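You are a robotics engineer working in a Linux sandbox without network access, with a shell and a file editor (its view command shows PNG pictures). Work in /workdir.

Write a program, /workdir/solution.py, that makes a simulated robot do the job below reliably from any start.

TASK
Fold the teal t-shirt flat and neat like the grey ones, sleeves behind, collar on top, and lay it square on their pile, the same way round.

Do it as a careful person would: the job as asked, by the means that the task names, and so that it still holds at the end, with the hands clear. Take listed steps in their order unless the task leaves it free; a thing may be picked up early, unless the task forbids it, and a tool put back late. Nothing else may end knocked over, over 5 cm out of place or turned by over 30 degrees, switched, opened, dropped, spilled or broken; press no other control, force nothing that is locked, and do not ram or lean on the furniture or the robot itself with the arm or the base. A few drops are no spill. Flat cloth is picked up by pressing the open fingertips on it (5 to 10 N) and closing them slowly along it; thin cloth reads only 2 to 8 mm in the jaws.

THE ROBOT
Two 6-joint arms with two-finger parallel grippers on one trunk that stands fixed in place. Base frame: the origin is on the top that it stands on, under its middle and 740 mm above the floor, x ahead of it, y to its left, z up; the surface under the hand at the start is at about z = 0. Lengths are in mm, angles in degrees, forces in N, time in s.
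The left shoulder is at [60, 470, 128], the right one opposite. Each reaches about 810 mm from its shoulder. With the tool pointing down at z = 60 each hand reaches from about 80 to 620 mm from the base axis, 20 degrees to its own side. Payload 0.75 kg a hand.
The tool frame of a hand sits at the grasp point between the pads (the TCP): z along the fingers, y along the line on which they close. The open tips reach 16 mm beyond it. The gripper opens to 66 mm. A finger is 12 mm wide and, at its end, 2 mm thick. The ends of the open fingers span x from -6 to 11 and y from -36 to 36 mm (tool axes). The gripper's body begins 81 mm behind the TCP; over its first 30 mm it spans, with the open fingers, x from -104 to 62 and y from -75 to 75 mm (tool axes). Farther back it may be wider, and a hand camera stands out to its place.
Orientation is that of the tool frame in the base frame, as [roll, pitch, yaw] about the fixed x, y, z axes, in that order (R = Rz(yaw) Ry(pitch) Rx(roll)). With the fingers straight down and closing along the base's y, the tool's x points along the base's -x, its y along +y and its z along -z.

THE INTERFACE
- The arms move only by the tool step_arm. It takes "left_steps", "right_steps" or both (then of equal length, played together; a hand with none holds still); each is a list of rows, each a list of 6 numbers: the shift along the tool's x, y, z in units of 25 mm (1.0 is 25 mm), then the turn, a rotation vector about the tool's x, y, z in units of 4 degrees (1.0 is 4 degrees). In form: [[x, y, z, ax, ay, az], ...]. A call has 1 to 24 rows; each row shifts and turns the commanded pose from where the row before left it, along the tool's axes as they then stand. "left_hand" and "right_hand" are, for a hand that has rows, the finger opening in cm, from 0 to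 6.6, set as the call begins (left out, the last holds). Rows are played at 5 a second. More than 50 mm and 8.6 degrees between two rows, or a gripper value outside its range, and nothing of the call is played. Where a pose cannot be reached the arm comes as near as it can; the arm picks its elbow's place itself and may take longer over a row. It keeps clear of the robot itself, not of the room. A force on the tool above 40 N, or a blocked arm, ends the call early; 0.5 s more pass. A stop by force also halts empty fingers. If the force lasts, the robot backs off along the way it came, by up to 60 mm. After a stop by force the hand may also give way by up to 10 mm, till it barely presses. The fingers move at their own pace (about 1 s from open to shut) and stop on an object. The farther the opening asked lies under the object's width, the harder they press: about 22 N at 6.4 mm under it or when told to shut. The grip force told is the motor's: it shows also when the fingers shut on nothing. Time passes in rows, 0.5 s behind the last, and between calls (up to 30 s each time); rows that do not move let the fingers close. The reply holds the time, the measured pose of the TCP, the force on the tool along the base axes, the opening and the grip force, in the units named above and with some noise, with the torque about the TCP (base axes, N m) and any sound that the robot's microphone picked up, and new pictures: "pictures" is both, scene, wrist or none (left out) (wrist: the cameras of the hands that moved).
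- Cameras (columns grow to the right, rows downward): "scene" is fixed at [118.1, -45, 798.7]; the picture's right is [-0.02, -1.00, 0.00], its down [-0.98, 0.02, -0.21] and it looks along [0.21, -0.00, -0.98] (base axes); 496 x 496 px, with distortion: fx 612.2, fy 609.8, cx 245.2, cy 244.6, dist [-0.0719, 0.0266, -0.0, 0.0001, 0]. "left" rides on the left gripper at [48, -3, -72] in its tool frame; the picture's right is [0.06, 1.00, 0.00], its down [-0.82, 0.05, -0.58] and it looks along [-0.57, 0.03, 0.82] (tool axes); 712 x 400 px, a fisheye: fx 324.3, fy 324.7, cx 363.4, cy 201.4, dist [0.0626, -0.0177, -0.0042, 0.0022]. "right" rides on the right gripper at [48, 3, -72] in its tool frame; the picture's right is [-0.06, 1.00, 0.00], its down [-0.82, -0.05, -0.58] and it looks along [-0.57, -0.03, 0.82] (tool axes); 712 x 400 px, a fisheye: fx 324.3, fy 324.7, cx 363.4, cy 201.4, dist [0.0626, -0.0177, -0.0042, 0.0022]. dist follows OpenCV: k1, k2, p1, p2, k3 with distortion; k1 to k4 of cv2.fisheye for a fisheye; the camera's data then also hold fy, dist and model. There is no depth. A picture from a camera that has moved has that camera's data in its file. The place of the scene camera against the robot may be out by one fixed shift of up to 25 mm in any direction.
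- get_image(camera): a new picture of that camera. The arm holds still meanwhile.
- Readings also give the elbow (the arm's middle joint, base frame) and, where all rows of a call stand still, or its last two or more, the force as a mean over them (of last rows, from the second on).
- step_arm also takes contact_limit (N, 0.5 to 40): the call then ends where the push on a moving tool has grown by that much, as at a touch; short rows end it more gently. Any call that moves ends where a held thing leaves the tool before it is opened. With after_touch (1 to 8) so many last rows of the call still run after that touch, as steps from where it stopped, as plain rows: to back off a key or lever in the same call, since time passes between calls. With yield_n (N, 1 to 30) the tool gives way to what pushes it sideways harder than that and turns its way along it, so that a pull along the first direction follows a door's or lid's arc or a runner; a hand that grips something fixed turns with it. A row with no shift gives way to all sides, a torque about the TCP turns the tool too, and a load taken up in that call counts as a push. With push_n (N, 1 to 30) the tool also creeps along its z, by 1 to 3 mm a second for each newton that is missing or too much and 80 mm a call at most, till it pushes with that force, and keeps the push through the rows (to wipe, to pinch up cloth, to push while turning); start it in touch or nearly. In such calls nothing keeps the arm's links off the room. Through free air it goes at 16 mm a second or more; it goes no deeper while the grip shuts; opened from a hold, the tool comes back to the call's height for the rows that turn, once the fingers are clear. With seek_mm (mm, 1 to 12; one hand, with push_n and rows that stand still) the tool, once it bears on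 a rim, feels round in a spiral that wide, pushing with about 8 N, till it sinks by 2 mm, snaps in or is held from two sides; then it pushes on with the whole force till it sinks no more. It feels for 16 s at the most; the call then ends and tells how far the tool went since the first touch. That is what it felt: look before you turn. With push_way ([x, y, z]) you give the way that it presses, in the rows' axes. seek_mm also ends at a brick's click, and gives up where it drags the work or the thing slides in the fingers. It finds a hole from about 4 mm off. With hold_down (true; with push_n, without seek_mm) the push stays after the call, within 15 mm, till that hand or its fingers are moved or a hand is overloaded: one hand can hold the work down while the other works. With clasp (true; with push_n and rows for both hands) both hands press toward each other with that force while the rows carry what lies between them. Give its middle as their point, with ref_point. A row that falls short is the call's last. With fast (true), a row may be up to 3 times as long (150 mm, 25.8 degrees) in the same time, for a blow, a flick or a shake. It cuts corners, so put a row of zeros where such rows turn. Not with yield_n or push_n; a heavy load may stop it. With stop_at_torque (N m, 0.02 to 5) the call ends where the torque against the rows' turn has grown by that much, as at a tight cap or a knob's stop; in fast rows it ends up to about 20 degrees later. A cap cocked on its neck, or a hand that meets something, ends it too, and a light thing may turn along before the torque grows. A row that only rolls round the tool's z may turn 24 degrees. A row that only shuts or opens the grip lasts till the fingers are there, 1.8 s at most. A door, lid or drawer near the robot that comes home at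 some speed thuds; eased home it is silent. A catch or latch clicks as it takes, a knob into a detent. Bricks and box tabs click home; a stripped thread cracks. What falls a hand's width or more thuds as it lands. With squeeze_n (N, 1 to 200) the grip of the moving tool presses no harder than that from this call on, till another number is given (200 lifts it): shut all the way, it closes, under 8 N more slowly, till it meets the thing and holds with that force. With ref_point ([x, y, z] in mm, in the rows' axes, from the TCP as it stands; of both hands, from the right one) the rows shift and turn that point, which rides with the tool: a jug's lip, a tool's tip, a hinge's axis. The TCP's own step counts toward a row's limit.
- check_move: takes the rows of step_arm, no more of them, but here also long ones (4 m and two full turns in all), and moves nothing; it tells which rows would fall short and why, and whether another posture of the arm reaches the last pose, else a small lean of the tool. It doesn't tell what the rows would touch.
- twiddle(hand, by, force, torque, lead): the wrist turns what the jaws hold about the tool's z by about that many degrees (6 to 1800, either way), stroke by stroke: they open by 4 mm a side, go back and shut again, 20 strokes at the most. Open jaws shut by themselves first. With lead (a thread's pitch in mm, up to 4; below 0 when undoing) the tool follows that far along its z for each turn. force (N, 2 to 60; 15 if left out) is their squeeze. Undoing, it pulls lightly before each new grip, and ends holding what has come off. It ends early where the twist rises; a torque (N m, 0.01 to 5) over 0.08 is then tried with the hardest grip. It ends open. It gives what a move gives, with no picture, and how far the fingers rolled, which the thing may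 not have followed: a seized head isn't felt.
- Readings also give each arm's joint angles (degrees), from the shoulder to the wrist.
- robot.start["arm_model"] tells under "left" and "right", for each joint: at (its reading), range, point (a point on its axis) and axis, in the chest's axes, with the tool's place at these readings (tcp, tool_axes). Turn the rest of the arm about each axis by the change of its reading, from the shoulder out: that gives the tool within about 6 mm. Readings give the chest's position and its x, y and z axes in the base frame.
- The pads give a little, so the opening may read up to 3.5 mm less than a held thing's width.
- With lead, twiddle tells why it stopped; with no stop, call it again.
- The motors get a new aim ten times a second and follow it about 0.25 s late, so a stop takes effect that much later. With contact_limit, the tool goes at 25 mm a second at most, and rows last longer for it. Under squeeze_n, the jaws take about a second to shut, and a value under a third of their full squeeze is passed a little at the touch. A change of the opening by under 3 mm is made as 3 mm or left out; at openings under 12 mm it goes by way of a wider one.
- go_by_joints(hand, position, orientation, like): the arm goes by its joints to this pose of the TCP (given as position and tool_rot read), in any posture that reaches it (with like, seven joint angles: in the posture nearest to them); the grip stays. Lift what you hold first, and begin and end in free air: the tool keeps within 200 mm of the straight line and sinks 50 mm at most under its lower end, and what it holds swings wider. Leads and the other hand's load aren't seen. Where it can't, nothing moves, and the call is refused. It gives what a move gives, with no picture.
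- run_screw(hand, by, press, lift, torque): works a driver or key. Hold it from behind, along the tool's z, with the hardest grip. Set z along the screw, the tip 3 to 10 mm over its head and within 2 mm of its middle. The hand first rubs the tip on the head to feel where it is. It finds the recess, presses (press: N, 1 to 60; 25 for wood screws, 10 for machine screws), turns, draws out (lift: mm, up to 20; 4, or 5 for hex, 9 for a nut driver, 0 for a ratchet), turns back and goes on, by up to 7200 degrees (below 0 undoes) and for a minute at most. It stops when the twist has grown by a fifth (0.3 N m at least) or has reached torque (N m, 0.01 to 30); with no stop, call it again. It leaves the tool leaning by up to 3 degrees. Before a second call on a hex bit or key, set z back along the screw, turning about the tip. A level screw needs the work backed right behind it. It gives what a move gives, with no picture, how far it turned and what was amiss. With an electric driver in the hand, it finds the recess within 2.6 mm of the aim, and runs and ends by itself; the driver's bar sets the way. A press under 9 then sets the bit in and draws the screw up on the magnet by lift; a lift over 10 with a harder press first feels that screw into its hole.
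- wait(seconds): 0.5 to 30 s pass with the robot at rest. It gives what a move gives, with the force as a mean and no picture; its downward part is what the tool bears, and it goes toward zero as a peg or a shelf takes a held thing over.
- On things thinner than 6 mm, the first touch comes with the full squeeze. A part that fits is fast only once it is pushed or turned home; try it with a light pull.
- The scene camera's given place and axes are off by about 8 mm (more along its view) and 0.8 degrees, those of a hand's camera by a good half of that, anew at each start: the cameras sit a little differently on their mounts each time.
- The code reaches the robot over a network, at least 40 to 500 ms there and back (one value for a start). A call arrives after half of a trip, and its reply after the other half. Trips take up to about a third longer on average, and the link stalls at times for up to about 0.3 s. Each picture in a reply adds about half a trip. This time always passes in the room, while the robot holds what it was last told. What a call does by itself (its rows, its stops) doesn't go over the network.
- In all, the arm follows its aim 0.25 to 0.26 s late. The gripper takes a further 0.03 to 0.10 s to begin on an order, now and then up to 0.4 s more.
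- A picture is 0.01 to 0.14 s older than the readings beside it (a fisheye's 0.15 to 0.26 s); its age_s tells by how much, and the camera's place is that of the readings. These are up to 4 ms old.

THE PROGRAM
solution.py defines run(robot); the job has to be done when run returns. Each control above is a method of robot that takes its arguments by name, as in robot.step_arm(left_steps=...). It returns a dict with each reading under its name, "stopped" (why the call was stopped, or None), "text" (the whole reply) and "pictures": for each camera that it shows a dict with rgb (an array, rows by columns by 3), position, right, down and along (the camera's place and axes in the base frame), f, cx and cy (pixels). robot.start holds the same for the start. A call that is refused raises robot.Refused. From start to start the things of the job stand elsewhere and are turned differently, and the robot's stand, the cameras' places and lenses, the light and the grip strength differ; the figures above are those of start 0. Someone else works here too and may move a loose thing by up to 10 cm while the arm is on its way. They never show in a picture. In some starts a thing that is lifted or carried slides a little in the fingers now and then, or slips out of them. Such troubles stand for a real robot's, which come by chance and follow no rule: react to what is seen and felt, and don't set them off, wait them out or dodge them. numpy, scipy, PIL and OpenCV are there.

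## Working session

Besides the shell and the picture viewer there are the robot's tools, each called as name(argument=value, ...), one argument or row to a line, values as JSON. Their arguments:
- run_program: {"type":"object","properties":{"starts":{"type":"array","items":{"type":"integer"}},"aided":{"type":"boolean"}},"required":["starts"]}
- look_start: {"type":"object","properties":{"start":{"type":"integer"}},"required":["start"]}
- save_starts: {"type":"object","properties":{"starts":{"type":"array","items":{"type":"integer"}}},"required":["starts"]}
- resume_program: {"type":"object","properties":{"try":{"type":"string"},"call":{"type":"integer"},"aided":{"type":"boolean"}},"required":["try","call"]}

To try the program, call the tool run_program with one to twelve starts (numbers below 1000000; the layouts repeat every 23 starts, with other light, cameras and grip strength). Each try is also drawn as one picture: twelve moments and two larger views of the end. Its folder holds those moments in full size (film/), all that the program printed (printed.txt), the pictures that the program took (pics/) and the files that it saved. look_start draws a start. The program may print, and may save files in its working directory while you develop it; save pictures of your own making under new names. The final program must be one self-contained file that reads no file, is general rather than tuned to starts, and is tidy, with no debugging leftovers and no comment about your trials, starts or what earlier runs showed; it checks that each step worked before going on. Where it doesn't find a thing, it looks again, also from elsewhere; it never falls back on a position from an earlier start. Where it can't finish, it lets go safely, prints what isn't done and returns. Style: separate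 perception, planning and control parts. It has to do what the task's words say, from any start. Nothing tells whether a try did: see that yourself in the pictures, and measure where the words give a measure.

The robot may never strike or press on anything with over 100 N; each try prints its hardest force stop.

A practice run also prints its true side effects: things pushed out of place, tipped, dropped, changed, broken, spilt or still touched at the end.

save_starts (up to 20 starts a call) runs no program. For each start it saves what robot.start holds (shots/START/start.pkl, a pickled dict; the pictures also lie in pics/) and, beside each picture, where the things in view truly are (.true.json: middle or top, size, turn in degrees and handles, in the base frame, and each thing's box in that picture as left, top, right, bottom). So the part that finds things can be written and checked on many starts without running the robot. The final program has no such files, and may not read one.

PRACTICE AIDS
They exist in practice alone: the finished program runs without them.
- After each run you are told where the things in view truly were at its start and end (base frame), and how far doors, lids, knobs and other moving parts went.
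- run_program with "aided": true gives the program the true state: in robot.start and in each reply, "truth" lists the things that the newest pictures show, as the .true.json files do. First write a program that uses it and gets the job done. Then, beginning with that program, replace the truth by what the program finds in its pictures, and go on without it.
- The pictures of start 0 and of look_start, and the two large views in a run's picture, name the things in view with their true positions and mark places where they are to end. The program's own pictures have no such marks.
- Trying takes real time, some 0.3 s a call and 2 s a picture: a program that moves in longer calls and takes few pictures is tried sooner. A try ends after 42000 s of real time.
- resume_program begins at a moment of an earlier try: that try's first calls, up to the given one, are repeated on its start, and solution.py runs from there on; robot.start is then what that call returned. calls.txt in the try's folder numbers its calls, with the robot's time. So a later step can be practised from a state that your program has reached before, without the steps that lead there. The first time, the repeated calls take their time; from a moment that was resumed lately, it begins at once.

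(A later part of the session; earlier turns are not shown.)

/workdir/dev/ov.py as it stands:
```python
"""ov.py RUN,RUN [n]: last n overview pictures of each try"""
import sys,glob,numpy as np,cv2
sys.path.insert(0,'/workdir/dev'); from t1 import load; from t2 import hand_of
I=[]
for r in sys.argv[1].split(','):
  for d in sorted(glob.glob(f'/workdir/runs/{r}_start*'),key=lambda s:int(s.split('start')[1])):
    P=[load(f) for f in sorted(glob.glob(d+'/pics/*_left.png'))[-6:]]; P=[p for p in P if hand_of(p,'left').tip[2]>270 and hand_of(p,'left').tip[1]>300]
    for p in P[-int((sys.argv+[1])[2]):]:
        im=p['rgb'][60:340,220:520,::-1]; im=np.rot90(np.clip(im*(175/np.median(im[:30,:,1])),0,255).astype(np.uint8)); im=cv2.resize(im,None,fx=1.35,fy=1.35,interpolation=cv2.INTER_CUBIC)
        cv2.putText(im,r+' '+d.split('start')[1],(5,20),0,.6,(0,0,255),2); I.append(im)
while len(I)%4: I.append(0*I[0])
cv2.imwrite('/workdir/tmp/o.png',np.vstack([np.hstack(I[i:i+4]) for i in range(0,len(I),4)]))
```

```bash
cd /workdir && sed -n 420,966p solution.py
```

```text
        left, right = self.grips['left'].yaw + 180 - self.yaw, self.grips['right'].yaw - self.yaw
        return {'left': pose(middle + reach, z, self.yaw + turn - 180 + twist * left, pitches[0], -leans[0]),
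                'right': pose(middle - reach, z, self.yaw + turn + twist * right, pitches[1], leans[1])}

    def across(self, distance):
        return self.middle + distance * heading(self.yaw + 90)

    def lift(self):
        pitches = [self.grips[hand].pitch for hand in HANDS]
        return self.hands(self.across(-np.sign(self.line[0]) * 20), self.yaw, 50, pitches=pitches, twist=1)


class LeftSide(SideFold):
    """The shirt is lifted clear, turned across the table, and laid down toward the robot."""
    line = (99., 95.)
    LAID_AT = np.array([160., -108.])

    def approach(self):
        return [{hand: pose((np.clip(grip.xy[0], 250, 400), grip.xy[1] + aside), 200, yaw)
                 for (hand, grip), aside, yaw in zip(self.grips.items(), (100, -150), (-90, 0))}]

    def swing(self, ahead, z, lean, pitch=0, yaw=90):
        return self.hands(self.LAID_AT + [ahead, 0], yaw, z, (lean, .4 * lean), (pitch, 0))

    def carry(self):
        rising = self.hands(np.array([max(345, self.middle[0] + 15), self.middle[1] - 60]), self.yaw + 20, 220,
                            pitches=(self.grips['left'].pitch, self.grips['right'].pitch / 2))
        return [Leg([rising, self.swing(200, 390, -15, 0, 60), self.swing(290, 405, -35, 10),
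                     self.swing(375, 405, -40, 10), self.swing(375, 405, -40, 10)], 45),
                Leg([self.swing(325, 335, -40, 10), self.swing(185, 180, -30), self.swing(75, 72, -22),
                     self.swing(15, 20, -18), self.swing(0, 12, -18)], 28)]

    def leave(self):
        return [self.swing(-10, 60, -10)]


class RightSide(SideFold):
    """The line is drawn back over the shirt till the side hangs, and laid down over it again."""
    line = (-96., -78.)

    def approach(self):
        return [{hand: above(grip, 100) for hand, grip in self.grips.items()}]

    def swing(self, back, z, lean):
        return self.hands(self.across(back), self.yaw, z, (lean, lean))

    def carry(self):
        return [Leg([self.swing(*stop) for stop in (
            (100, 115, 15), (170, 190, 25), (160, 160, 30), (90, 90, 35), (20, 22, 35), (0, 12, 35))], 24)]

    def leave(self):
        return [self.swing(-25, 55, 35)]


class CrossFold:
    """A fold across the strip: each hand pinches its line just inside one edge."""
    cloth_top = 9.
    pinches = Pinch(62, ALL_LAYERS), Pinch(66, ALL_LAYERS), Pinch(66, ONE_LAYER), Pinch(66, ONE_LAYER)
    line = 0.                           # u of the fold
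    INSET = 18.

    def __init__(self, seen):
        left = seen['left'].point(self.line, seen['left'].edges(self.line)[0] - self.INSET)
        right = seen['right'].point(self.line, self.INSET - seen['right'].edges(self.line)[1])
        self.yaw = seen['scene'].yaw
        crowding = max(0, 168 - np.linalg.norm(left - right))
        self.grips = {'left': Grip(left, self.yaw - 90, 12 + .3 * crowding),
                      'right': Grip(right, self.yaw - 90, -.25 * crowding)}

    def hands(self, along, z, leans=(0, 0), aside=0.):
        """The line moved toward the hem and to the left; a lean points the fingers toward the hem."""
        shift = along * heading(self.yaw) + aside * heading(self.yaw + 90)
        return {hand: pose(grip.xy + shift, z, grip.yaw, grip.pitch, lean)
                for (hand, grip), lean in zip(self.grips.items(), leans)}

    def approach(self):
        return [self.hands(0, 90)]


class HemTuck(CrossFold):
    """The line is drawn back toward the collar till the hem hangs, and laid down over it again."""
    line = 385.

    def swing(self, along, z, lean):
        return self.hands(along, z, (lean, lean))

    def lift(self):
        return self.hands(-20, 45)

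    def carry(self):
        return [Leg([self.swing(-155, 110, -38)] * 2, 22),
                Leg([self.swing(*stop) for stop in (
                    (-142, 83, -38), (-87, 74, -33), (-37, 51, -28), (2, 14, -22))], 18)]

    def leave(self):
        return [self.swing(22, 70, -10)]


class HalfFold(CrossFold):
    """The line goes in an arc about the tucked end, which draws the upper half over the lower.

    The upper half is laid a little to the right, since the tow draws it to the left.
    """
    line = 228.
    SHEAR = 34.

    def lift(self):
        return self.hands(4, 45)

    def carry(self):
        lower = HemTuck.line - self.line
        stops = []
        for angle in (40, 65, 90, 115, 140, 158, 170):
            along = lower - (lower + 6) * heading(angle)[0]
            stops.append(self.hands(along, 10 + min(lower + 6, 140) * heading(angle)[1],
                                    (np.interp(angle, [40, 130], [0, -22]), 0),
                                    -self.SHEAR * np.clip(along / (2 * lower - 60), 0, 1)))
        return [Leg(stops, 25)]

    def leave(self):
        return [{'right': shifted(self.carry()[-1].stops[-1]['right'], y=-10, z=60)}, {'right': PARKED['right']}]


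Stage = namedtuple('Stage', 'name sizes level fold')
FLAT = Stage('flat', (UNFOLDED,) * 5, 3., LeftSide)
ONE_SIDE = Stage('one side under', (104., 96.) + (UNFOLDED,) * 3, 5., RightSide)
STRIP = Stage('both sides under', (104., 98., 95., 80., UNFOLDED), 7., HemTuck)
TUCKED = Stage('hem under', (105., 102., 98., 80., 385.), 9., HalfFold)
ON_PILE = Stage('on the pile', (108., 102., 104., 80., 228.), PILE_TOP + 14, None)


def unlikeness(match, stage):
    """How badly a fitted shirt agrees with the picture and with the sizes that the stage should have."""
    return misfit(match) + .002 * np.maximum(np.abs(np.subtract(match.thing.sizes, stage.sizes)) - 15, 0).sum()


def edge_offset(packet, pile):
    """The most by which a side of the packet lies off that side of the pile."""
    corners = [(u, side * v) for u in (SHOULDER, packet.sizes[4]) for side, v in zip((1, -1), packet.edges(u))]
    corners = pile.local(np.array([packet.point(u, v) for u, v in corners + [(-12, 0)]]))
    half = np.array([PILE_LENGTH, PILE_WIDTH]) / 2
    return np.abs([corners.max(0) - half, corners.min(0) + half]).max()


def trailing(corners, yaw):
    """Steps along a polyline for the packet's far left corner, with the yaw that the packet takes on.

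    Like a trailer, it swings till its middle follows the corner.
    """
    corner_angle, swing_length = 41., 145.
    marks = np.append(0, np.cumsum(np.linalg.norm(np.diff(corners, axis=0), axis=1)))
    along = np.linspace(0, marks[-1], int(np.ceil(marks[-1] / 20)) + 1)
    points = np.column_stack([np.interp(along, marks, column) for column in np.transpose(corners)])
    steps = []
    for step, point in zip(np.diff(points, axis=0), points[1:]):
        settled = bearing(step) - corner_angle
        remains = np.tan(np.radians(yaw - settled) / 2) * np.exp(-np.linalg.norm(step) / swing_length)
        yaw = settled + 2 * np.degrees(np.arctan(remains))
        steps.append((point, yaw))
    return steps


def towing(xy, z, yaw):
    return pose(xy, z, yaw - 90, 0, -20)


def tow_end(pile):
    """Where the pinched corner of the packet belongs."""
    return pile.point(PILE_LENGTH / 2 - 11, PILE_WIDTH / 2 - 8)


def tow_way(start, yaw, pile):
    """The left hand's poses that draw the packet over the pile's edge and leave it square on top."""
    end, high = tow_end(pile), PILE_TOP + 56
    aside = heading(bearing(end - start) + 90)
    ways = [trailing([start, (start + end) / 2 + bow * aside, end], yaw) for bow in range(-80, 81, 4)]
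    way = min(ways, key=lambda steps: abs(wrapped(steps[-1][1] - pile.yaw - 1)))
    if abs(wrapped(way[-1][1] - pile.yaw)) > 12:
        raise Unfinished('the pile is turned so that the shirt cannot be drawn square onto it')
    heights = np.interp(range(len(way)), [0, 5, len(way) - 5, len(way) - 1], [35, high, high, PILE_TOP + 21])
    return [towing(xy, z, turned) for (xy, turned), z in zip(way, heights)]


def overview(xy):
    """The left hand's pose for a look down at xy."""
    return pose(np.add(xy, (-10, 85)), 300, -90, -18)


# ---------------------------------------------------------------------------------------------
# Control
# ---------------------------------------------------------------------------------------------

WIDE, AJAR = 66., 26.                   # finger openings
PRESS, SQUEEZE = 9., 20.                # N on the cloth, from above and between the fingers


def between(start, stops, pace, turn):
    """Evenly spaced steps from start through the stops, each a dict of poses by hand."""
    steps = []
    for stop in stops:
        turns = {hand: Rotation.from_matrix(start[hand].axes.T @ to.axes).as_rotvec() for hand, to in stop.items()}
        count = max(1, *(int(np.ceil(max(np.linalg.norm(to.tip - start[hand].tip) / pace,
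                                         np.degrees(np.linalg.norm(turns[hand])) / turn))) for hand, to in stop.items()))
        steps += [{hand: Pose(start[hand].tip + share * (to.tip - start[hand].tip),
                              start[hand].axes @ Rotation.from_rotvec(share * turns[hand]).as_matrix())
                   for hand, to in stop.items()} for share in np.arange(1, count + 1) / count]
        start = stop
    return steps


def row(start, end):
    shift = end.tip - start.tip - TCP_TO_TIP * (end.axes[:, 2] - start.axes[:, 2])
    turn = Rotation.from_matrix(start.axes.T @ end.axes).as_rotvec(degrees=True)
    return [float(value) for value in (*(start.axes.T @ shift / 25), *(turn / 4))]


class Arms:
    """Moves the hands through poses. The rows are relative, so it keeps track of what is commanded."""

    def __init__(self, robot):
        self.robot, self.reading = robot, robot.start
        self.aim = {hand: self.measured(hand, rounding=5) for hand in HANDS}

    def measured(self, hand, rounding=.1):
        angles = rounding * np.round(np.array(self.reading[f'{hand}_tool_rot']) / rounding)
        axes = Rotation.from_euler('xyz', angles, degrees=True).as_matrix()
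        return Pose(np.array(self.reading[f'{hand}_position']) + TCP_TO_TIP * axes[:, 2], axes)

    def gap(self, hand):
        return self.reading[f'{hand}_finger_gap']

    def holds(self, hand):
        return ONE_LAYER <= self.gap(hand) < AJAR / 2

    def support(self, hand):
        return self.reading[f'{hand}_force'][2]

    def picture(self, camera):
        return self.robot.get_image(camera=camera)['pictures'][camera]

    def move(self, stops, pace=46, rest=0, opening=None, **options):
        """Go through the stops at pace mm a row. A call that ends early is taken up where the hands are."""
        hands = list(stops[0])
        wanted = [{hand: reachable(hand, to) for hand, to in step.items()} for step in between(self.aim, stops, pace, 8)]
        wanted += wanted[-1:] * rest
        if opening is not None:
            options.update({f'{hand}_hand': opening / 10 for hand in hands})
        setbacks = 0
        while wanted:
            wanted = between(self.aim, wanted, 47, 8.4)
            steps, wanted = wanted[:24], wanted[24:]
            rows = {f'{hand}_steps': [row(one[hand], other[hand]) for one, other in zip([self.aim] + steps, steps)]
                    for hand in hands}
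            self.reading = {**self.reading, **self.robot.step_arm(**rows, **options)}
            self.aim.update(steps[-1])
            trouble = self.reading['stopped'] or next(
                (words for words in ('out of reach', 'short by') if words in self.reading['text']), None)
            if trouble:
                self.aim.update({hand: self.measured(hand) for hand in hands})
                setbacks += 1
                if setbacks > 5 or 'force' in trouble or 'blocked' in trouble:
                    raise Blocked(f'a move was stopped: {trouble}')
                away = np.array([sum(np.linalg.norm(step[hand].tip - self.aim[hand].tip) for hand in hands)
                                 for step in steps])
                wanted = steps[np.flatnonzero(away < away.min() + 1)[-1] + 1:] + wanted

    def stay(self, hands, rows, **options):
        self.move([{hand: self.aim[hand] for hand in hands}] * rows, **options)

    def settle(self, stop):
        """Move by what the readings lack of the stop: the soft joints leave the hands short of their aim."""
        self.aim.update({hand: Pose(self.measured(hand).tip, self.aim[hand].axes) for hand in stop})
        self.move([stop], pace=15)

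    def pinch(self, grips, cloth_top, opening):
        """Press the open fingertips on the cloth till they are felt to bear, and close them along it."""
        self.move([{hand: above(grip, cloth_top + 12) for hand, grip in grips.items()}], pace=15, opening=opening)
        self.settle({hand: above(grip, cloth_top + 5) for hand, grip in grips.items()})
        idle = {hand: self.support(hand) for hand in grips}
        for _ in range(3):
            self.stay(idle, 6, push_n=PRESS)
            idle = {hand: force for hand, force in idle.items() if self.support(hand) - force < .6 * PRESS}
            if not idle:
                break
        self.stroke(grips, 0)

    def stroke(self, hands, opening):
        """Move the pressed fingers along the cloth. The aim then lies deeper than they do."""
        self.move([{hand: shifted(self.aim[hand], z=.1 * step) for hand in hands} for step in range(1, 7)],
                  opening=opening, squeeze_n=SQUEEZE)
        for hand in hands:
            axes = self.aim[hand].axes
            self.aim[hand] = Pose(self.measured(hand).tip + 12 * axes[:, 2], axes)

    def let_go(self, hands):
        self.stay(hands, 1, opening=AJAR)

    def rise(self, hands, by=60):
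        self.move([{hand: shifted(self.aim[hand], z=by) for hand in hands}], pace=30)


# ---------------------------------------------------------------------------------------------
# The job
# ---------------------------------------------------------------------------------------------

Sighting = namedtuple('Sighting', 'near from_above spot')


class Moved(Unfinished):
    """A thing is not where it was seen."""


class Lost(Unfinished):
    """A hand has no cloth in it."""


class Job:
    def __init__(self, robot):
        self.arms = Arms(robot)
        self.cameras = {}
        self.motif = self.pile = None

    def hand_picture(self, hand):
        """A picture from this hand, with its camera's place corrected by the first one that it took."""
        shot = self.arms.picture(hand), self.arms.measured(hand), self.arms.gap(hand)
        if hand not in self.cameras:
            self.cameras[hand] = HandCamera(*shot)
        return self.cameras[hand].corrected(*shot)

    def look(self, stop):
        """Go there with open fingers, and return the pictures of those hands."""
        self.arms.move([stop], rest=2, opening=WIDE)
        return {hand: self.hand_picture(hand) for hand in stop}

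    def model(self, stage, yaw):
        return Shirt(np.zeros(2), yaw, stage.sizes, (stage.level,), self.motif)

    def table_pictures(self):
        """Pictures of the table, first from the fixed camera and then from each hand."""
        self.arms.move([PARKED], rest=1)
        for _ in range(2):
            yield 'scene', self.arms.picture('scene')
        for hand, side in zip(HANDS, (1, -1)):
            picture = self.look({hand: camera_on((300, -100, 0), 450, -90 * side, 70)})[hand]
            self.arms.move([PARKED])
            yield hand, picture

    def survey(self):
        """Find the shirt, and which stage it is at."""
        for camera, picture in self.table_pictures():
            view = View(picture, self.model(FLAT, 0.), (300, 0), 480)
            if view.found.sum() * view.CELL ** 2 < 20000:
                continue
            matches = []
            for stage in (FLAT, ONE_SIDE, STRIP, TUCKED):
                shirt = self.model(stage, 90.)
                shirt = shirt.moved(view.cells[view.found].mean(0) - shirt.point(230, 0))
                shirt = search(view, shirt, 130, range(-180, 180, 6) if stage is FLAT else range(-30, 31, 6))
                matches.append((fit(view, shirt, FROM_AFAR if camera == 'scene' else FROM_ABOVE), stage))
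            match, stage = min(matches, key=lambda entry: unlikeness(*entry))
            if unlikeness(match, stage) < .1:
                if stage is FLAT:
                    self.motif = read_motif(view, match.thing)
                return stage, replace(match.thing, yaw=wrapped(match.thing.yaw), motif=self.motif)
        raise Unfinished('the shirt is not seen lying flat')

    def close_look(self, hand, picture, thing, reach=0):
        """The thing as it lies under this hand; with a reach, it is first searched for that far round."""
        view = View(picture, thing, self.arms.measured(hand).tip[:2], 150)
        if view.found.any():
            match = fit(view, search(view, thing, reach, [0]) if reach else thing, FROM_NEAR)
            if misfit(match) < .25:
                return match.thing
        raise Moved('a thing is not where it was seen')

    def by_its_print(self, shirt):
        """The shirt, shifted to where a close look finds its print: the fixed camera may be centimetres out."""
        for _ in range(3 if shirt.motif else 0):
            spot = shirt.point(*shirt.motif.middle())
            picture = self.look({'right': pose(spot + [10, 0], 60, 0)})['right']
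            shift = self.close_look('right', picture, shirt, 54).point(*shirt.motif.middle()) - spot
            shirt = shirt.moved(shift)
            if np.linalg.norm(shift) < 15:
                break
        return shirt

    def home_in(self, fold, seen, hands):
        """Hover over the grips and correct them by each hand's own picture, till the hands are over them."""
        plan = fold(seen)
        for _ in range(3):
            hovering = {hand: above(plan.grips[hand], fold.cloth_top + 38) for hand in hands}
            for hand, picture in self.look(hovering).items():
                seen[hand] = self.close_look(hand, picture, seen[hand])
            plan = fold(seen)
            if all(np.linalg.norm(plan.grips[hand].xy - hovering[hand].tip[:2]) < 15 for hand in hands):
                return plan
        raise Moved('the shirt does not stay where it is seen')

    def take_hold(self, fold, shirt):
        """Pinch the fold's line and lift it a little. A hand that gets too little cloth, or loses it, tries again."""
        seen = dict.fromkeys(('scene', *HANDS), self.by_its_print(shirt))
        self.arms.rise(['right'], 50)
        self.arms.move(fold(seen).approach(), opening=WIDE)
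        empty = HANDS
        for pinch in fold.pinches:
            plan = self.home_in(fold, seen, empty)
            self.arms.pinch({hand: plan.grips[hand] for hand in empty}, fold.cloth_top, pinch.opening)
            empty = [hand for hand in empty if self.arms.gap(hand) < pinch.least_gap]
            if empty:
                self.arms.stroke(empty, pinch.opening)
            else:
                self.arms.move([plan.lift()], pace=30)
                empty = [hand for hand in HANDS if self.arms.gap(hand) < min(pinch.least_gap, TWO_LAYERS)]
                if not empty:
                    return plan
                self.arms.move([{hand: above(plan.grips[hand], fold.cloth_top + (50 if hand in empty else 8))
                                 for hand in HANDS}], pace=20)
            self.arms.rise(empty, 70)
        raise Lost('the fingers do not get hold of the cloth')

    def carry(self, stops, pace):
        self.arms.move(stops, pace)
        if not all(self.arms.holds(hand) for hand in stops[0]):
            raise Lost('the cloth slipped out of the fingers')

    def make(self, fold, shirt):
        """Make the fold; the hands are still shut at its end."""
        plan = self.take_hold(fold, shirt)
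        for leg in plan.carry():
            self.carry(*leg)
        return plan

    def pile_from_above(self, spot):
        picture = self.look({'left': overview(spot)})['left']
        pile = Pile(np.array(spot, float), 0.)
        view = View(picture, pile, spot, 330)
        if not view.found.any():
            return None
        pile = search(view, pile, 240, range(-90, 90, 6))
        view = View(picture, pile, pile.xy, 180)
        match = fit(view, collar_forward(view, pile), FROM_ABOVE)
        return match.thing if misfit(match) < .3 and match.area > .5 * PILE_LENGTH * PILE_WIDTH else None

    def find_pile(self):
        """The pile as the left hand finds it at its two left corners, and as it shows from above."""
        for spot in ((420, 440), (420, 440), (380, 640), (420, 240)):
            seen = self.pile_from_above(spot)
            if seen and np.linalg.norm(seen.xy - spot) > 40:
                spot = seen.xy
                seen = self.pile_from_above(spot)
            if not seen:
                continue
            try:
                corners, pile = [], seen
                for u in (-PILE_LENGTH / 2 + 30, PILE_LENGTH / 2 - 10):
                    hovering = towing(pile.point(u, PILE_WIDTH / 2 - 17), PILE_TOP + 45, pile.yaw)
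                    pile = self.close_look('left', self.look({'left': hovering})['left'], pile, 48)
                    corners.append(pile.point(u, PILE_WIDTH / 2))
            except Moved:
                continue
            finally:
                self.arms.rise(['left'], 80)
            turn = wrapped(bearing(corners[1] - corners[0]) - pile.yaw)
            self.arms.move([{'left': PARKED['left']}])
            return Sighting(pile.moved(0., turn, corners[1]), seen, spot)
        raise Unfinished('the pile of grey shirts is not found')

    def pile_shift(self, pile):
        """How far the pile's corner, seen past the cloth in the left hand, lies from where it was found."""
        picture = self.hand_picture('left')
        for reach in (36, 108):
            with suppress(Moved):
                return tow_end(self.close_look('left', picture, pile, reach)) - tow_end(pile)
        return np.zeros(2)

    def tow(self, yaw, pile):
        """The left hand, which holds the packet's corner, draws it onto the pile. Returns how far the pile gave way.

        Where the top grey shirt slides along a little, the packet is laid between it and the rest of the pile.
        """
        way = tow_way(self.arms.measured('left').tip[:2], yaw, pile)
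        self.carry([{'left': step} for step in way[:-2]], 30)
        shift = self.pile_shift(pile)
        self.arms.move([{'left': shifted(way[-1], *(shift - np.clip(shift / 3, -6, 6)))}], pace=20)
        self.arms.let_go(['left'])
        self.arms.move([{'left': shifted(self.arms.aim['left'], x=10, z=70)}], pace=30)
        return shift

    def inspect(self, pile, spot):
        """Compare the packet with the pile as that showed from the same place."""
        picture = self.look({'left': overview(spot)})['left']
        packet = self.model(ON_PILE, pile.yaw)
        packet = packet.moved(pile.xy - packet.point(ON_PILE.sizes[4] / 2, 0))
        view = View(picture, packet, pile.xy, 240)
        if not view.found.any():
            raise Unfinished('the shirt is not seen on the pile')
        match = fit(view, search(view, packet, 100, range(-30, 31, 6)), FROM_ABOVE)
        if misfit(match) > .05:
            raise Unfinished('the shirt lies on the pile, but is not folded square')
        if (offset := edge_offset(match.thing, pile)) > NEAT:
            raise Unfinished(f"the shirt lies on the pile, but {offset:.0f} mm off the pile's edge")

    def withdraw(self):
        """Set down what is held, let go and draw the hands clear."""
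        lowered = {hand: shifted(aim, z=PILE_TOP + 25 - aim.tip[2]) for hand, aim in self.arms.aim.items()
                   if self.arms.holds(hand) and aim.tip[2] > PILE_TOP + 25}
        if lowered:
            with suppress(Blocked):
                self.arms.move([lowered], pace=25)
        self.arms.let_go(HANDS)
        self.arms.rise(HANDS)

    def fold(self):
        """Make each fold that the pictures show to be due. After the last one the left hand keeps its hold."""
        for _ in range(10):
            stage, shirt = self.survey()
            try:
                if stage is TUCKED:
                    self.pile = self.find_pile()
                plan = self.make(stage.fold, shirt)
                leaving = plan.leave()
                self.arms.let_go(leaving[0])
                self.arms.move(leaving)
                if stage is TUCKED:
                    return plan.yaw
            except (Moved, Lost, Blocked):
                self.withdraw()
        raise Unfinished('the folds do not hold')

    def do(self):
        self.look(dict(self.arms.aim))
        yaw = self.fold()
        shift = self.tow(yaw, self.pile.near)
        self.inspect(self.pile.from_above.moved(shift), self.pile.spot)


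def run(robot):
    job = Job(robot)
    try:
        job.do()
        print('The shirt is folded and lies on the pile.')
    except (Unfinished, robot.Refused) as trouble:
        print(f'Not done: {trouble}.')
        try:
            job.withdraw()
        except (Unfinished, robot.Refused):
            print('The hands could not be drawn clear.')
```

run_program(
  starts=[168,169,170,171,172,173,174,175,176,177,179,184],
)

```text
start 168: the program ran to its end; ended at 181 s after 95 calls; force stops 0; side effects: none; picture: runs/056_start168/film.png
truly, at the start (base frame, mm): teal t-shirt middle [329.0, -67.0, 2.0], its own corners (two of the hem, then the upper outer ends) [[609.0, -216.0, 2.0], [564.0, 146.0, 3.0], [169.0, 189.0, 3.0], [237.0, -355.0, 3.0]], the middle of its top edge [107.0, -95.0, 2.0], 100% lying open; folded grey t-shirt middle [430.0, 408.0, 31.0], turned 91.0 degrees; folded grey t-shirt middle [422.0, 403.0, 10.0], turned 89.0 degrees
truly, at the end (base frame, mm): teal t-shirt middle [435.0, 422.0, 55.0], its own corners (two of the hem, then the upper outer ends) [[366.0, 376.0, 55.0], [322.0, 454.0, 51.0], [395.0, 360.0, 54.0], [398.0, 480.0, 54.0]], the middle of its top edge [317.0, 419.0, 47.0], 25% lying open; folded grey t-shirt middle [430.0, 408.0, 31.0], turned 91.0 degrees; folded grey t-shirt middle [422.0, 403.0, 10.0], turned 89.0 degrees
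Not done: the shirt lies on the pile, but 36 mm off the pile's edge.

start 169: the program ran to its end; ended at 160 s after 91 calls; force stops 0; side effects: none; picture: runs/056_start169/film.png
truly, at the start (base frame, mm): teal t-shirt middle [293.0, -80.0, 2.0], its own corners (two of the hem, then the upper outer ends) [[580.0, -216.0, 2.0], [519.0, 143.0, 3.0], [122.0, 170.0, 3.0], [214.0, -371.0, 3.0]], the middle of its top edge [72.0, -117.0, 2.0], 100% lying open; folded grey t-shirt middle [430.0, 408.0, 31.0], turned 91.0 degrees; folded grey t-shirt middle [422.0, 403.0, 10.0], turned 89.0 degrees
truly, at the end (base frame, mm): teal t-shirt middle [446.0, 426.0, 54.0], its own corners (two of the hem, then the upper outer ends) [[417.0, 420.0, 49.0], [348.0, 474.0, 55.0], [392.0, 392.0, 64.0], [409.0, 480.0, 55.0]], the middle of its top edge [329.0, 431.0, 50.0], 27% lying open; folded grey t-shirt middle [436.0, 413.0, 31.0], turned 90.0 degrees; folded grey t-shirt middle [422.0, 404.0, 10.0], turned 88.0 degrees
Not done: the shirt lies on the pile, but 33 mm off the pile's edge.

start 170: the program ran to its end; ended at 159 s after 98 calls; force stops 0; side effects: none; picture: runs/056_start170/film.png
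truly, at the start (base frame, mm): teal t-shirt middle [307.0, -28.0, 2.0], its own corners (two of the hem, then the upper outer ends) [[571.0, -204.0, 2.0], [562.0, 161.0, 3.0], [173.0, 243.0, 3.0], [187.0, -306.0, 3.0]], the middle of its top edge [83.0, -34.0, 2.0], 100% lying open; folded grey t-shirt middle [430.0, 458.0, 31.0], turned 91.0 degrees; folded grey t-shirt middle [422.0, 453.0, 10.0], turned 89.0 degrees
truly, at the end (base frame, mm): teal t-shirt middle [447.0, 451.0, 52.0], its own corners (two of the hem, then the upper outer ends) [[326.0, 410.0, 52.0], [322.0, 451.0, 53.0], [415.0, 406.0, 51.0], [395.0, 495.0, 55.0]], the middle of its top edge [336.0, 450.0, 52.0], 28% lying open; folded grey t-shirt middle [430.0, 458.0, 31.0], turned 91.0 degrees; folded grey t-shirt middle [422.0, 453.0, 10.0], turned 89.0 degrees
The shirt is folded and lies on the pile.

start 171: the program ran to its end; ended at 177 s after 110 calls; force stops 0; side effects: none; picture: runs/056_start171/film.png
truly, at the start (base frame, mm): teal t-shirt middle [296.0, -45.0, 2.0], its own corners (two of the hem, then the upper outer ends) [[599.0, -139.0, 2.0], [488.0, 208.0, 3.0], [92.0, 178.0, 2.0], [260.0, -345.0, 3.0]], the middle of its top edge [83.0, -113.0, 2.0], 100% lying open; folded grey t-shirt middle [430.0, 408.0, 31.0], turned 91.0 degrees; folded grey t-shirt middle [422.0, 403.0, 10.0], turned 89.0 degrees
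truly, at the end (base frame, mm): teal t-shirt middle [444.0, 401.0, 55.0], its own corners (two of the hem, then the upper outer ends) [[395.0, 379.0, 51.0], [340.0, 443.0, 51.0], [392.0, 350.0, 56.0], [391.0, 438.0, 54.0]], the middle of its top edge [317.0, 379.0, 43.0], 27% lying open; folded grey t-shirt middle [431.0, 408.0, 31.0], turned 91.0 degrees
The shirt is folded and lies on the pile.

start 172: the program ran to its end; ended at 154 s after 91 calls; force stops 0; side effects: none; picture: runs/056_start172/film.png
truly, at the start (base frame, mm): teal t-shirt middle [319.0, -80.0, 2.0], its own corners (two of the hem, then the upper outer ends) [[572.0, -271.0, 2.0], [585.0, 93.0, 3.0], [202.0, 199.0, 3.0], [183.0, -350.0, 3.0]], the middle of its top edge [95.0, -72.0, 2.0], 100% lying open; folded grey t-shirt middle [430.0, 408.0, 31.0], turned 91.0 degrees; folded grey t-shirt middle [422.0, 403.0, 10.0], turned 89.0 degrees
truly, at the end (base frame, mm): teal t-shirt middle [450.0, 416.0, 55.0], its own corners (two of the hem, then the upper outer ends) [[409.0, 399.0, 54.0], [334.0, 449.0, 50.0], [395.0, 356.0, 68.0], [403.0, 475.0, 54.0]], the middle of its top edge [332.0, 423.0, 48.0], 26% lying open; folded grey t-shirt middle [446.0, 422.0, 31.0], turned 89.0 degrees; folded grey t-shirt middle [422.0, 404.0, 10.0], turned 89.0 degrees
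The shirt is folded and lies on the pile.

start 173: the program ran to its end; ended at 205 s after 101 calls; force stops 0; side effects: none; picture: runs/056_start173/film.png
truly, at the start (base frame, mm): teal t-shirt middle [334.0, -126.0, 2.0], its own corners (two of the hem, then the upper outer ends) [[613.0, -277.0, 2.0], [571.0, 85.0, 3.0], [177.0, 132.0, 3.0], [240.0, -413.0, 3.0]], the middle of its top edge [111.0, -152.0, 2.0], 100% lying open; folded grey t-shirt middle [430.0, 358.0, 31.0], turned 91.0 degrees; folded grey t-shirt middle [422.0, 353.0, 10.0], turned 89.0 degrees
truly, at the end (base frame, mm): teal t-shirt middle [433.0, 371.0, 56.0], its own corners (two of the hem, then the upper outer ends) [[391.0, 358.0, 51.0], [338.0, 404.0, 53.0], [381.0, 327.0, 55.0], [400.0, 434.0, 54.0]], the middle of its top edge [319.0, 380.0, 52.0], 25% lying open; folded grey t-shirt middle [432.0, 359.0, 31.0], turned 91.0 degrees; folded grey t-shirt middle [422.0, 353.0, 10.0], turned 89.0 degrees
The shirt is folded and lies on the pile.

start 174: the program ran to its end; ended at 185 s after 115 calls; force stops 0; side effects: none; picture: runs/056_start174/film.png
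truly, at the start (base frame, mm): teal t-shirt middle [319.0, -33.0, 2.0], its own corners (two of the hem, then the upper outer ends) [[577.0, -217.0, 2.0], [580.0, 147.0, 3.0], [194.0, 242.0, 3.0], [190.0, -306.0, 3.0]], the middle of its top edge [95.0, -31.0, 2.0], 100% lying open; folded grey t-shirt middle [430.0, 408.0, 31.0], turned 91.0 degrees; folded grey t-shirt middle [422.0, 403.0, 10.0], turned 89.0 degrees
truly, at the end (base frame, mm): teal t-shirt middle [433.0, 419.0, 55.0], its own corners (two of the hem, then the upper outer ends) [[364.0, 427.0, 53.0], [340.0, 459.0, 58.0], [374.0, 369.0, 60.0], [388.0, 487.0, 58.0]], the middle of its top edge [319.0, 423.0, 45.0], 26% lying open; folded grey t-shirt middle [433.0, 410.0, 31.0], turned 91.0 degrees; folded grey t-shirt middle [422.0, 403.0, 10.0], turned 89.0 degrees
The shirt is folded and lies on the pile.

start 175: the program ran to its end; ended at 171 s after 103 calls; force stops 0; side effects: none; picture: runs/056_start175/film.png
truly, at the start (base frame, mm): teal t-shirt middle [342.0, -54.0, 2.0], its own corners (two of the hem, then the upper outer ends) [[622.0, -204.0, 2.0], [578.0, 158.0, 3.0], [183.0, 203.0, 2.0], [249.0, -342.0, 3.0]], the middle of its top edge [120.0, -81.0, 2.0], 100% lying open; folded grey t-shirt middle [430.0, 358.0, 31.0], turned 91.0 degrees; folded grey t-shirt middle [422.0, 353.0, 10.0], turned 89.0 degrees
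truly, at the end (base frame, mm): teal t-shirt middle [440.0, 367.0, 54.0], its own corners (two of the hem, then the upper outer ends) [[377.0, 341.0, 53.0], [324.0, 414.0, 52.0], [402.0, 316.0, 55.0], [396.0, 407.0, 55.0]], the middle of its top edge [323.0, 366.0, 50.0], 27% lying open; folded grey t-shirt middle [432.0, 359.0, 31.0], turned 91.0 degrees; folded grey t-shirt middle [422.0, 353.0, 10.0], turned 89.0 degrees
The shirt is folded and lies on the pile.

start 176: the program ran to its end; ended at 157 s after 95 calls; force stops 0; side effects: none; picture: runs/056_start176/film.png
truly, at the start (base frame, mm): teal t-shirt middle [295.0, -73.0, 2.0], its own corners (two of the hem, then the upper outer ends) [[590.0, -190.0, 2.0], [506.0, 164.0, 3.0], [108.0, 164.0, 3.0], [235.0, -369.0, 3.0]], the middle of its top edge [77.0, -125.0, 2.0], 100% lying open; folded grey t-shirt middle [430.0, 408.0, 31.0], turned 91.0 degrees; folded grey t-shirt middle [422.0, 403.0, 10.0], turned 89.0 degrees
truly, at the end (base frame, mm): teal t-shirt middle [446.0, 424.0, 56.0], its own corners (two of the hem, then the upper outer ends) [[371.0, 398.0, 55.0], [360.0, 450.0, 57.0], [402.0, 377.0, 66.0], [407.0, 481.0, 57.0]], the middle of its top edge [328.0, 425.0, 42.0], 26% lying open; folded grey t-shirt middle [446.0, 421.0, 31.0], turned 89.0 degrees; folded grey t-shirt middle [425.0, 407.0, 10.0], turned 88.0 degrees
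The shirt is folded and lies on the pile.

start 177: the program ran to its end; ended at 174 s after 97 calls; force stops 0; side effects: none; picture: runs/056_start177/film.png
truly, at the start (base frame, mm): teal t-shirt middle [336.0, -10.0, 2.0], its own corners (two of the hem, then the upper outer ends) [[602.0, -184.0, 2.0], [589.0, 181.0, 3.0], [200.0, 260.0, 3.0], [218.0, -289.0, 3.0]], the middle of its top edge [112.0, -18.0, 2.0], 100% lying open; folded grey t-shirt middle [430.0, 458.0, 31.0], turned 91.0 degrees; folded grey t-shirt middle [422.0, 453.0, 10.0], turned 89.0 degrees
truly, at the end (base frame, mm): teal t-shirt middle [439.0, 456.0, 54.0], its own corners (two of the hem, then the upper outer ends) [[377.0, 430.0, 51.0], [328.0, 487.0, 51.0], [404.0, 412.0, 51.0], [386.0, 515.0, 56.0]], the middle of its top edge [320.0, 454.0, 48.0], 27% lying open; folded grey t-shirt middle [430.0, 458.0, 31.0], turned 91.0 degrees; folded grey t-shirt middle [422.0, 453.0, 10.0], turned 89.0 degrees
The shirt is folded and lies on the pile.

start 179: the program ran to its end; ended at 167 s after 95 calls; force stops 0; side effects: none; picture: runs/056_start179/film.png
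truly, at the start (base frame, mm): teal t-shirt middle [316.0, -45.0, 2.0], its own corners (two of the hem, then the upper outer ends) [[591.0, -203.0, 2.0], [558.0, 160.0, 3.0], [165.0, 217.0, 3.0], [215.0, -330.0, 3.0]], the middle of its top edge [93.0, -65.0, 2.0], 100% lying open; folded grey t-shirt middle [430.0, 408.0, 31.0], turned 91.0 degrees; folded grey t-shirt middle [422.0, 403.0, 10.0], turned 89.0 degrees
truly, at the end (base frame, mm): teal t-shirt middle [447.0, 409.0, 54.0], its own corners (two of the hem, then the upper outer ends) [[407.0, 396.0, 49.0], [342.0, 438.0, 53.0], [402.0, 367.0, 58.0], [390.0, 447.0, 59.0]], the middle of its top edge [327.0, 411.0, 43.0], 27% lying open; folded grey t-shirt middle [435.0, 412.0, 31.0], turned 91.0 degrees; folded grey t-shirt middle [422.0, 404.0, 10.0], turned 89.0 degrees
The shirt is folded and lies on the pile.

start 184: the program ran to its end; ended at 183 s after 99 calls; force stops 0; side effects: none; picture: runs/056_start184/film.png
truly, at the start (base frame, mm): teal t-shirt middle [317.0, -9.0, 2.0], its own corners (two of the hem, then the upper outer ends) [[592.0, -167.0, 2.0], [559.0, 196.0, 3.0], [166.0, 253.0, 3.0], [216.0, -294.0, 3.0]], the middle of its top edge [94.0, -29.0, 2.0], 100% lying open; folded grey t-shirt middle [430.0, 408.0, 31.0], turned 91.0 degrees; folded grey t-shirt middle [422.0, 403.0, 10.0], turned 89.0 degrees
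truly, at the end (base frame, mm): teal t-shirt middle [446.0, 398.0, 54.0], its own corners (two of the hem, then the upper outer ends) [[408.0, 362.0, 61.0], [327.0, 429.0, 49.0], [405.0, 349.0, 69.0], [393.0, 448.0, 55.0]], the middle of its top edge [330.0, 389.0, 45.0], 26% lying open; folded grey t-shirt middle [437.0, 414.0, 31.0], turned 91.0 degrees; folded grey t-shirt middle [423.0, 404.0, 10.0], turned 89.0 degrees
The shirt is folded and lies on the pile.
```

```bash
cd /workdir && python3 dev/ev2.py 056; cp tmp/o.png tmp/o056.png; python3 dev/ov.py 056; cp tmp/o.png tmp/ov056.png
```

```text
056    168 near  12 far  -3 left  10 right -15 255x206 turn  1 | near  112  -90 far  118  -86 | drag  0 ok
056    169 near   2 far  15 left  33 right  -3 264x229 turn -5 | near  141  -89 far  123 -101 | drag  0 BAD
056    170 near   5 far  22 left  -1 right  17 261x230 turn  3 | near  105 -125 far  104 -113 | drag  0 ok
056    171 near   2 far  10 left  -4 right  18 258x226 turn  0 | near   98 -126 far  101 -117 | drag  0 ok
056    172 near   2 far  15 left   8 right -13 260x209 turn  0 | near  116  -93 far  112  -88 | drag  0 ok
056    173 near  17 far  -2 left  16 right -11 251x212 turn -5 | near  123  -90 far  108  -95 | drag  0 ok
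056    174 near  12 far   0 left  17 right  -7 254x218 turn -4 | near  122  -95 far  104  -98 | drag  0 ok
056    175 near  12 far   9 left  12 right   3 264x228 turn -1 | near  119 -108 far  114 -111 | drag  0 ok
056    176 near   1 far  11 left  18 right -13 256x220 turn  0 | near  126  -94 far  119  -90 | drag  0 ok
056    177 near  13 far  12 left   2 right   6 266x222 turn  0 | near  108 -114 far  110 -111 | drag  0 ok
056    179 near   5 far  18 left   9 right   9 261x236 turn  1 | near  116 -116 far  111 -113 | drag  0 ok
056    184 near   7 far  20 left  -1 right  28 256x236 turn  6 | near   98 -136 far  104 -120 | drag  0 BAD
mean [   8.   11.   10.    2.  259.  223.   -0.  115. -106.  111. -104.] 
sd   [ 5.  8. 10. 14.  4. 10.  3. 12. 16.  7. 11.]
```

View /workdir/tmp/o056.png

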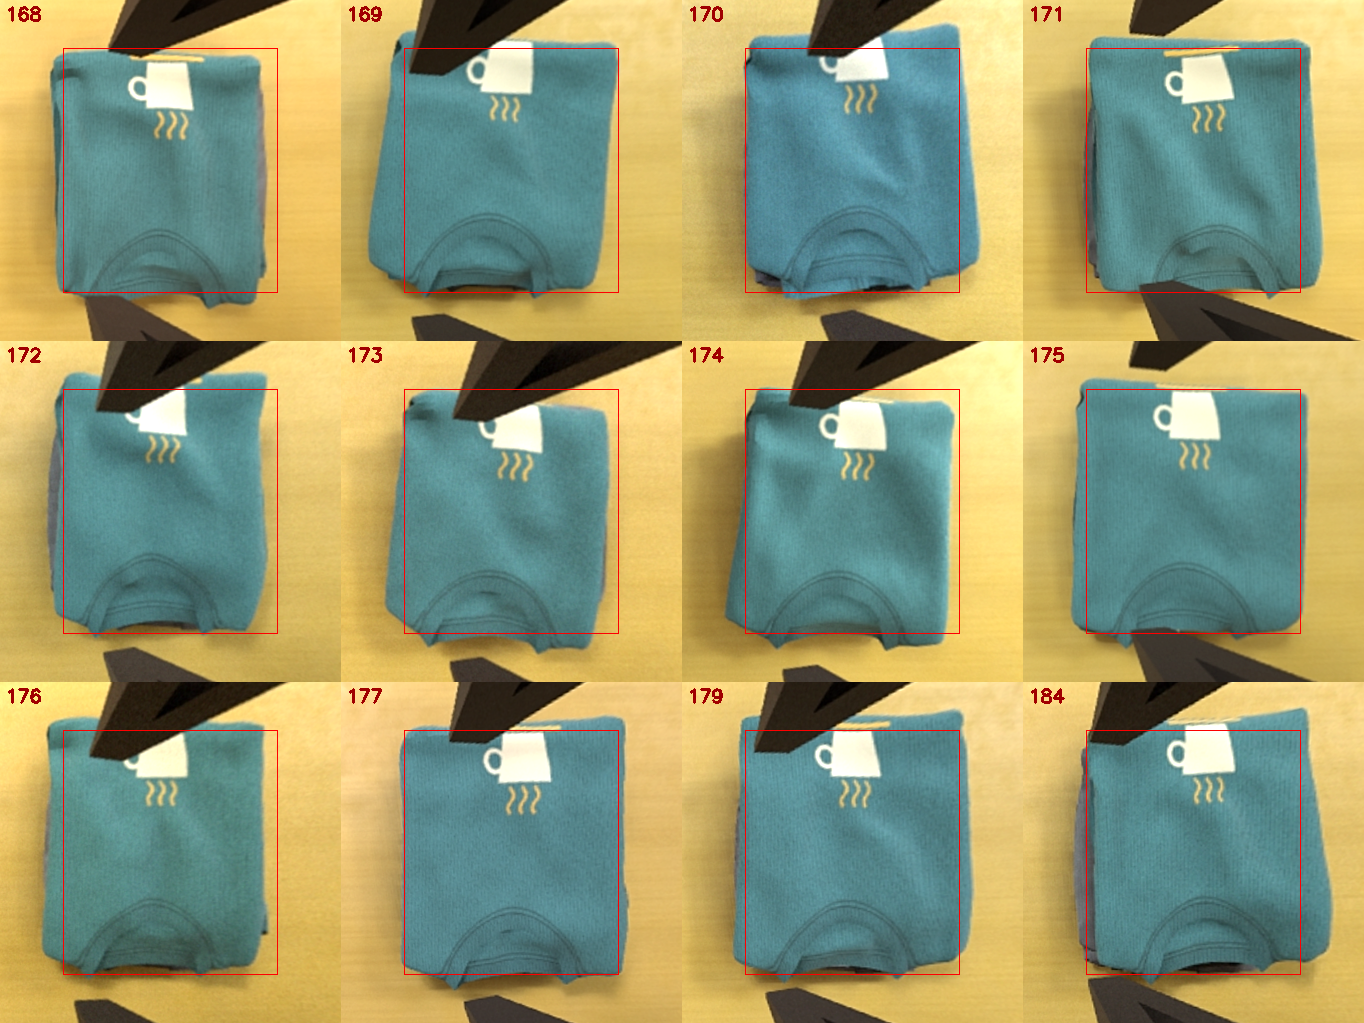

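```bash
cd /workdir && ls runs/056_start168 runs/056_start168/pics | head -30; cat > tmp/slab.txt <<E
056 169 6 5 -1
056 171 1 0 0
056 172 16 14 -2
056 173 2 1 0
056 174 3 2 0
056 175 2 1 0
056 176 16 13 -2
056 179 5 4 0
056 184 7 6 0
E
python3 dev/ev2.py 056
```

```text
runs/056_start168:
calls.txt
film
film.png
pics
printed.txt
solution.py

runs/056_start168/pics:
000_left.json
000_left.png
000_right.json
000_right.png
000_scene.json
000_scene.png
002_left.json
002_left.png
003_right.json
003_right.png
005_scene.json
005_scene.png
007_right.json
007_right.png
010_right.json
010_right.png
015_left.json
015_left.png
016_right.json
016_right.png
032_scene.json
056    168 near  12 far  -3 left  10 right -15 255x206 turn  1 | near  112  -90 far  118  -86 | drag  0 ok
056    169 near   9 far   8 left  27 right   0 264x229 turn -4 | near  135  -95 far  118 -105 | drag  7 BAD
056    170 near   5 far  22 left  -1 right  17 261x230 turn  3 | near  105 -125 far  104 -113 | drag  0 ok
056    171 near   3 far   9 left  -4 right  18 258x226 turn  0 | near   98 -126 far  101 -117 | drag  1 ok
056    172 near  19 far   3 left  -5 right   3 260x210 turn  1 | near   98 -111 far  102 -100 | drag 21 ok
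056    173 near  19 far  -4 left  15 right -10 251x212 turn -5 | near  122  -91 far  106  -95 | drag  2 ok
056    174 near  15 far  -3 left  15 right  -5 254x218 turn -4 | near  120  -97 far  102 -101 | drag  3 ok
056    175 near  14 far   7 left  11 right   4 264x228 turn -1 | near  118 -109 far  113 -112 | drag  2 ok
056    176 near  20 far  -7 left   5 right   1 256x220 turn  0 | near  110 -108 far  111 -100 | drag 20 ok
056    177 near  13 far  12 left   2 right   6 266x222 turn  0 | near  108 -114 far  110 -111 | drag  0 ok
056    179 near  10 far  13 left   5 right  14 262x236 turn  1 | near  112 -121 far  107 -118 | drag  6 ok
056    184 near  14 far  13 left  -7 right  34 256x236 turn  6 | near   93 -142 far   99 -124 | drag  9 BAD
mean [  13.    6.    6.    6.  259.  223.    0.  111. -111.  108. -107.] 
sd   [ 5.  8. 10. 13.  4. 10.  3. 11. 15.  6. 10.]
```

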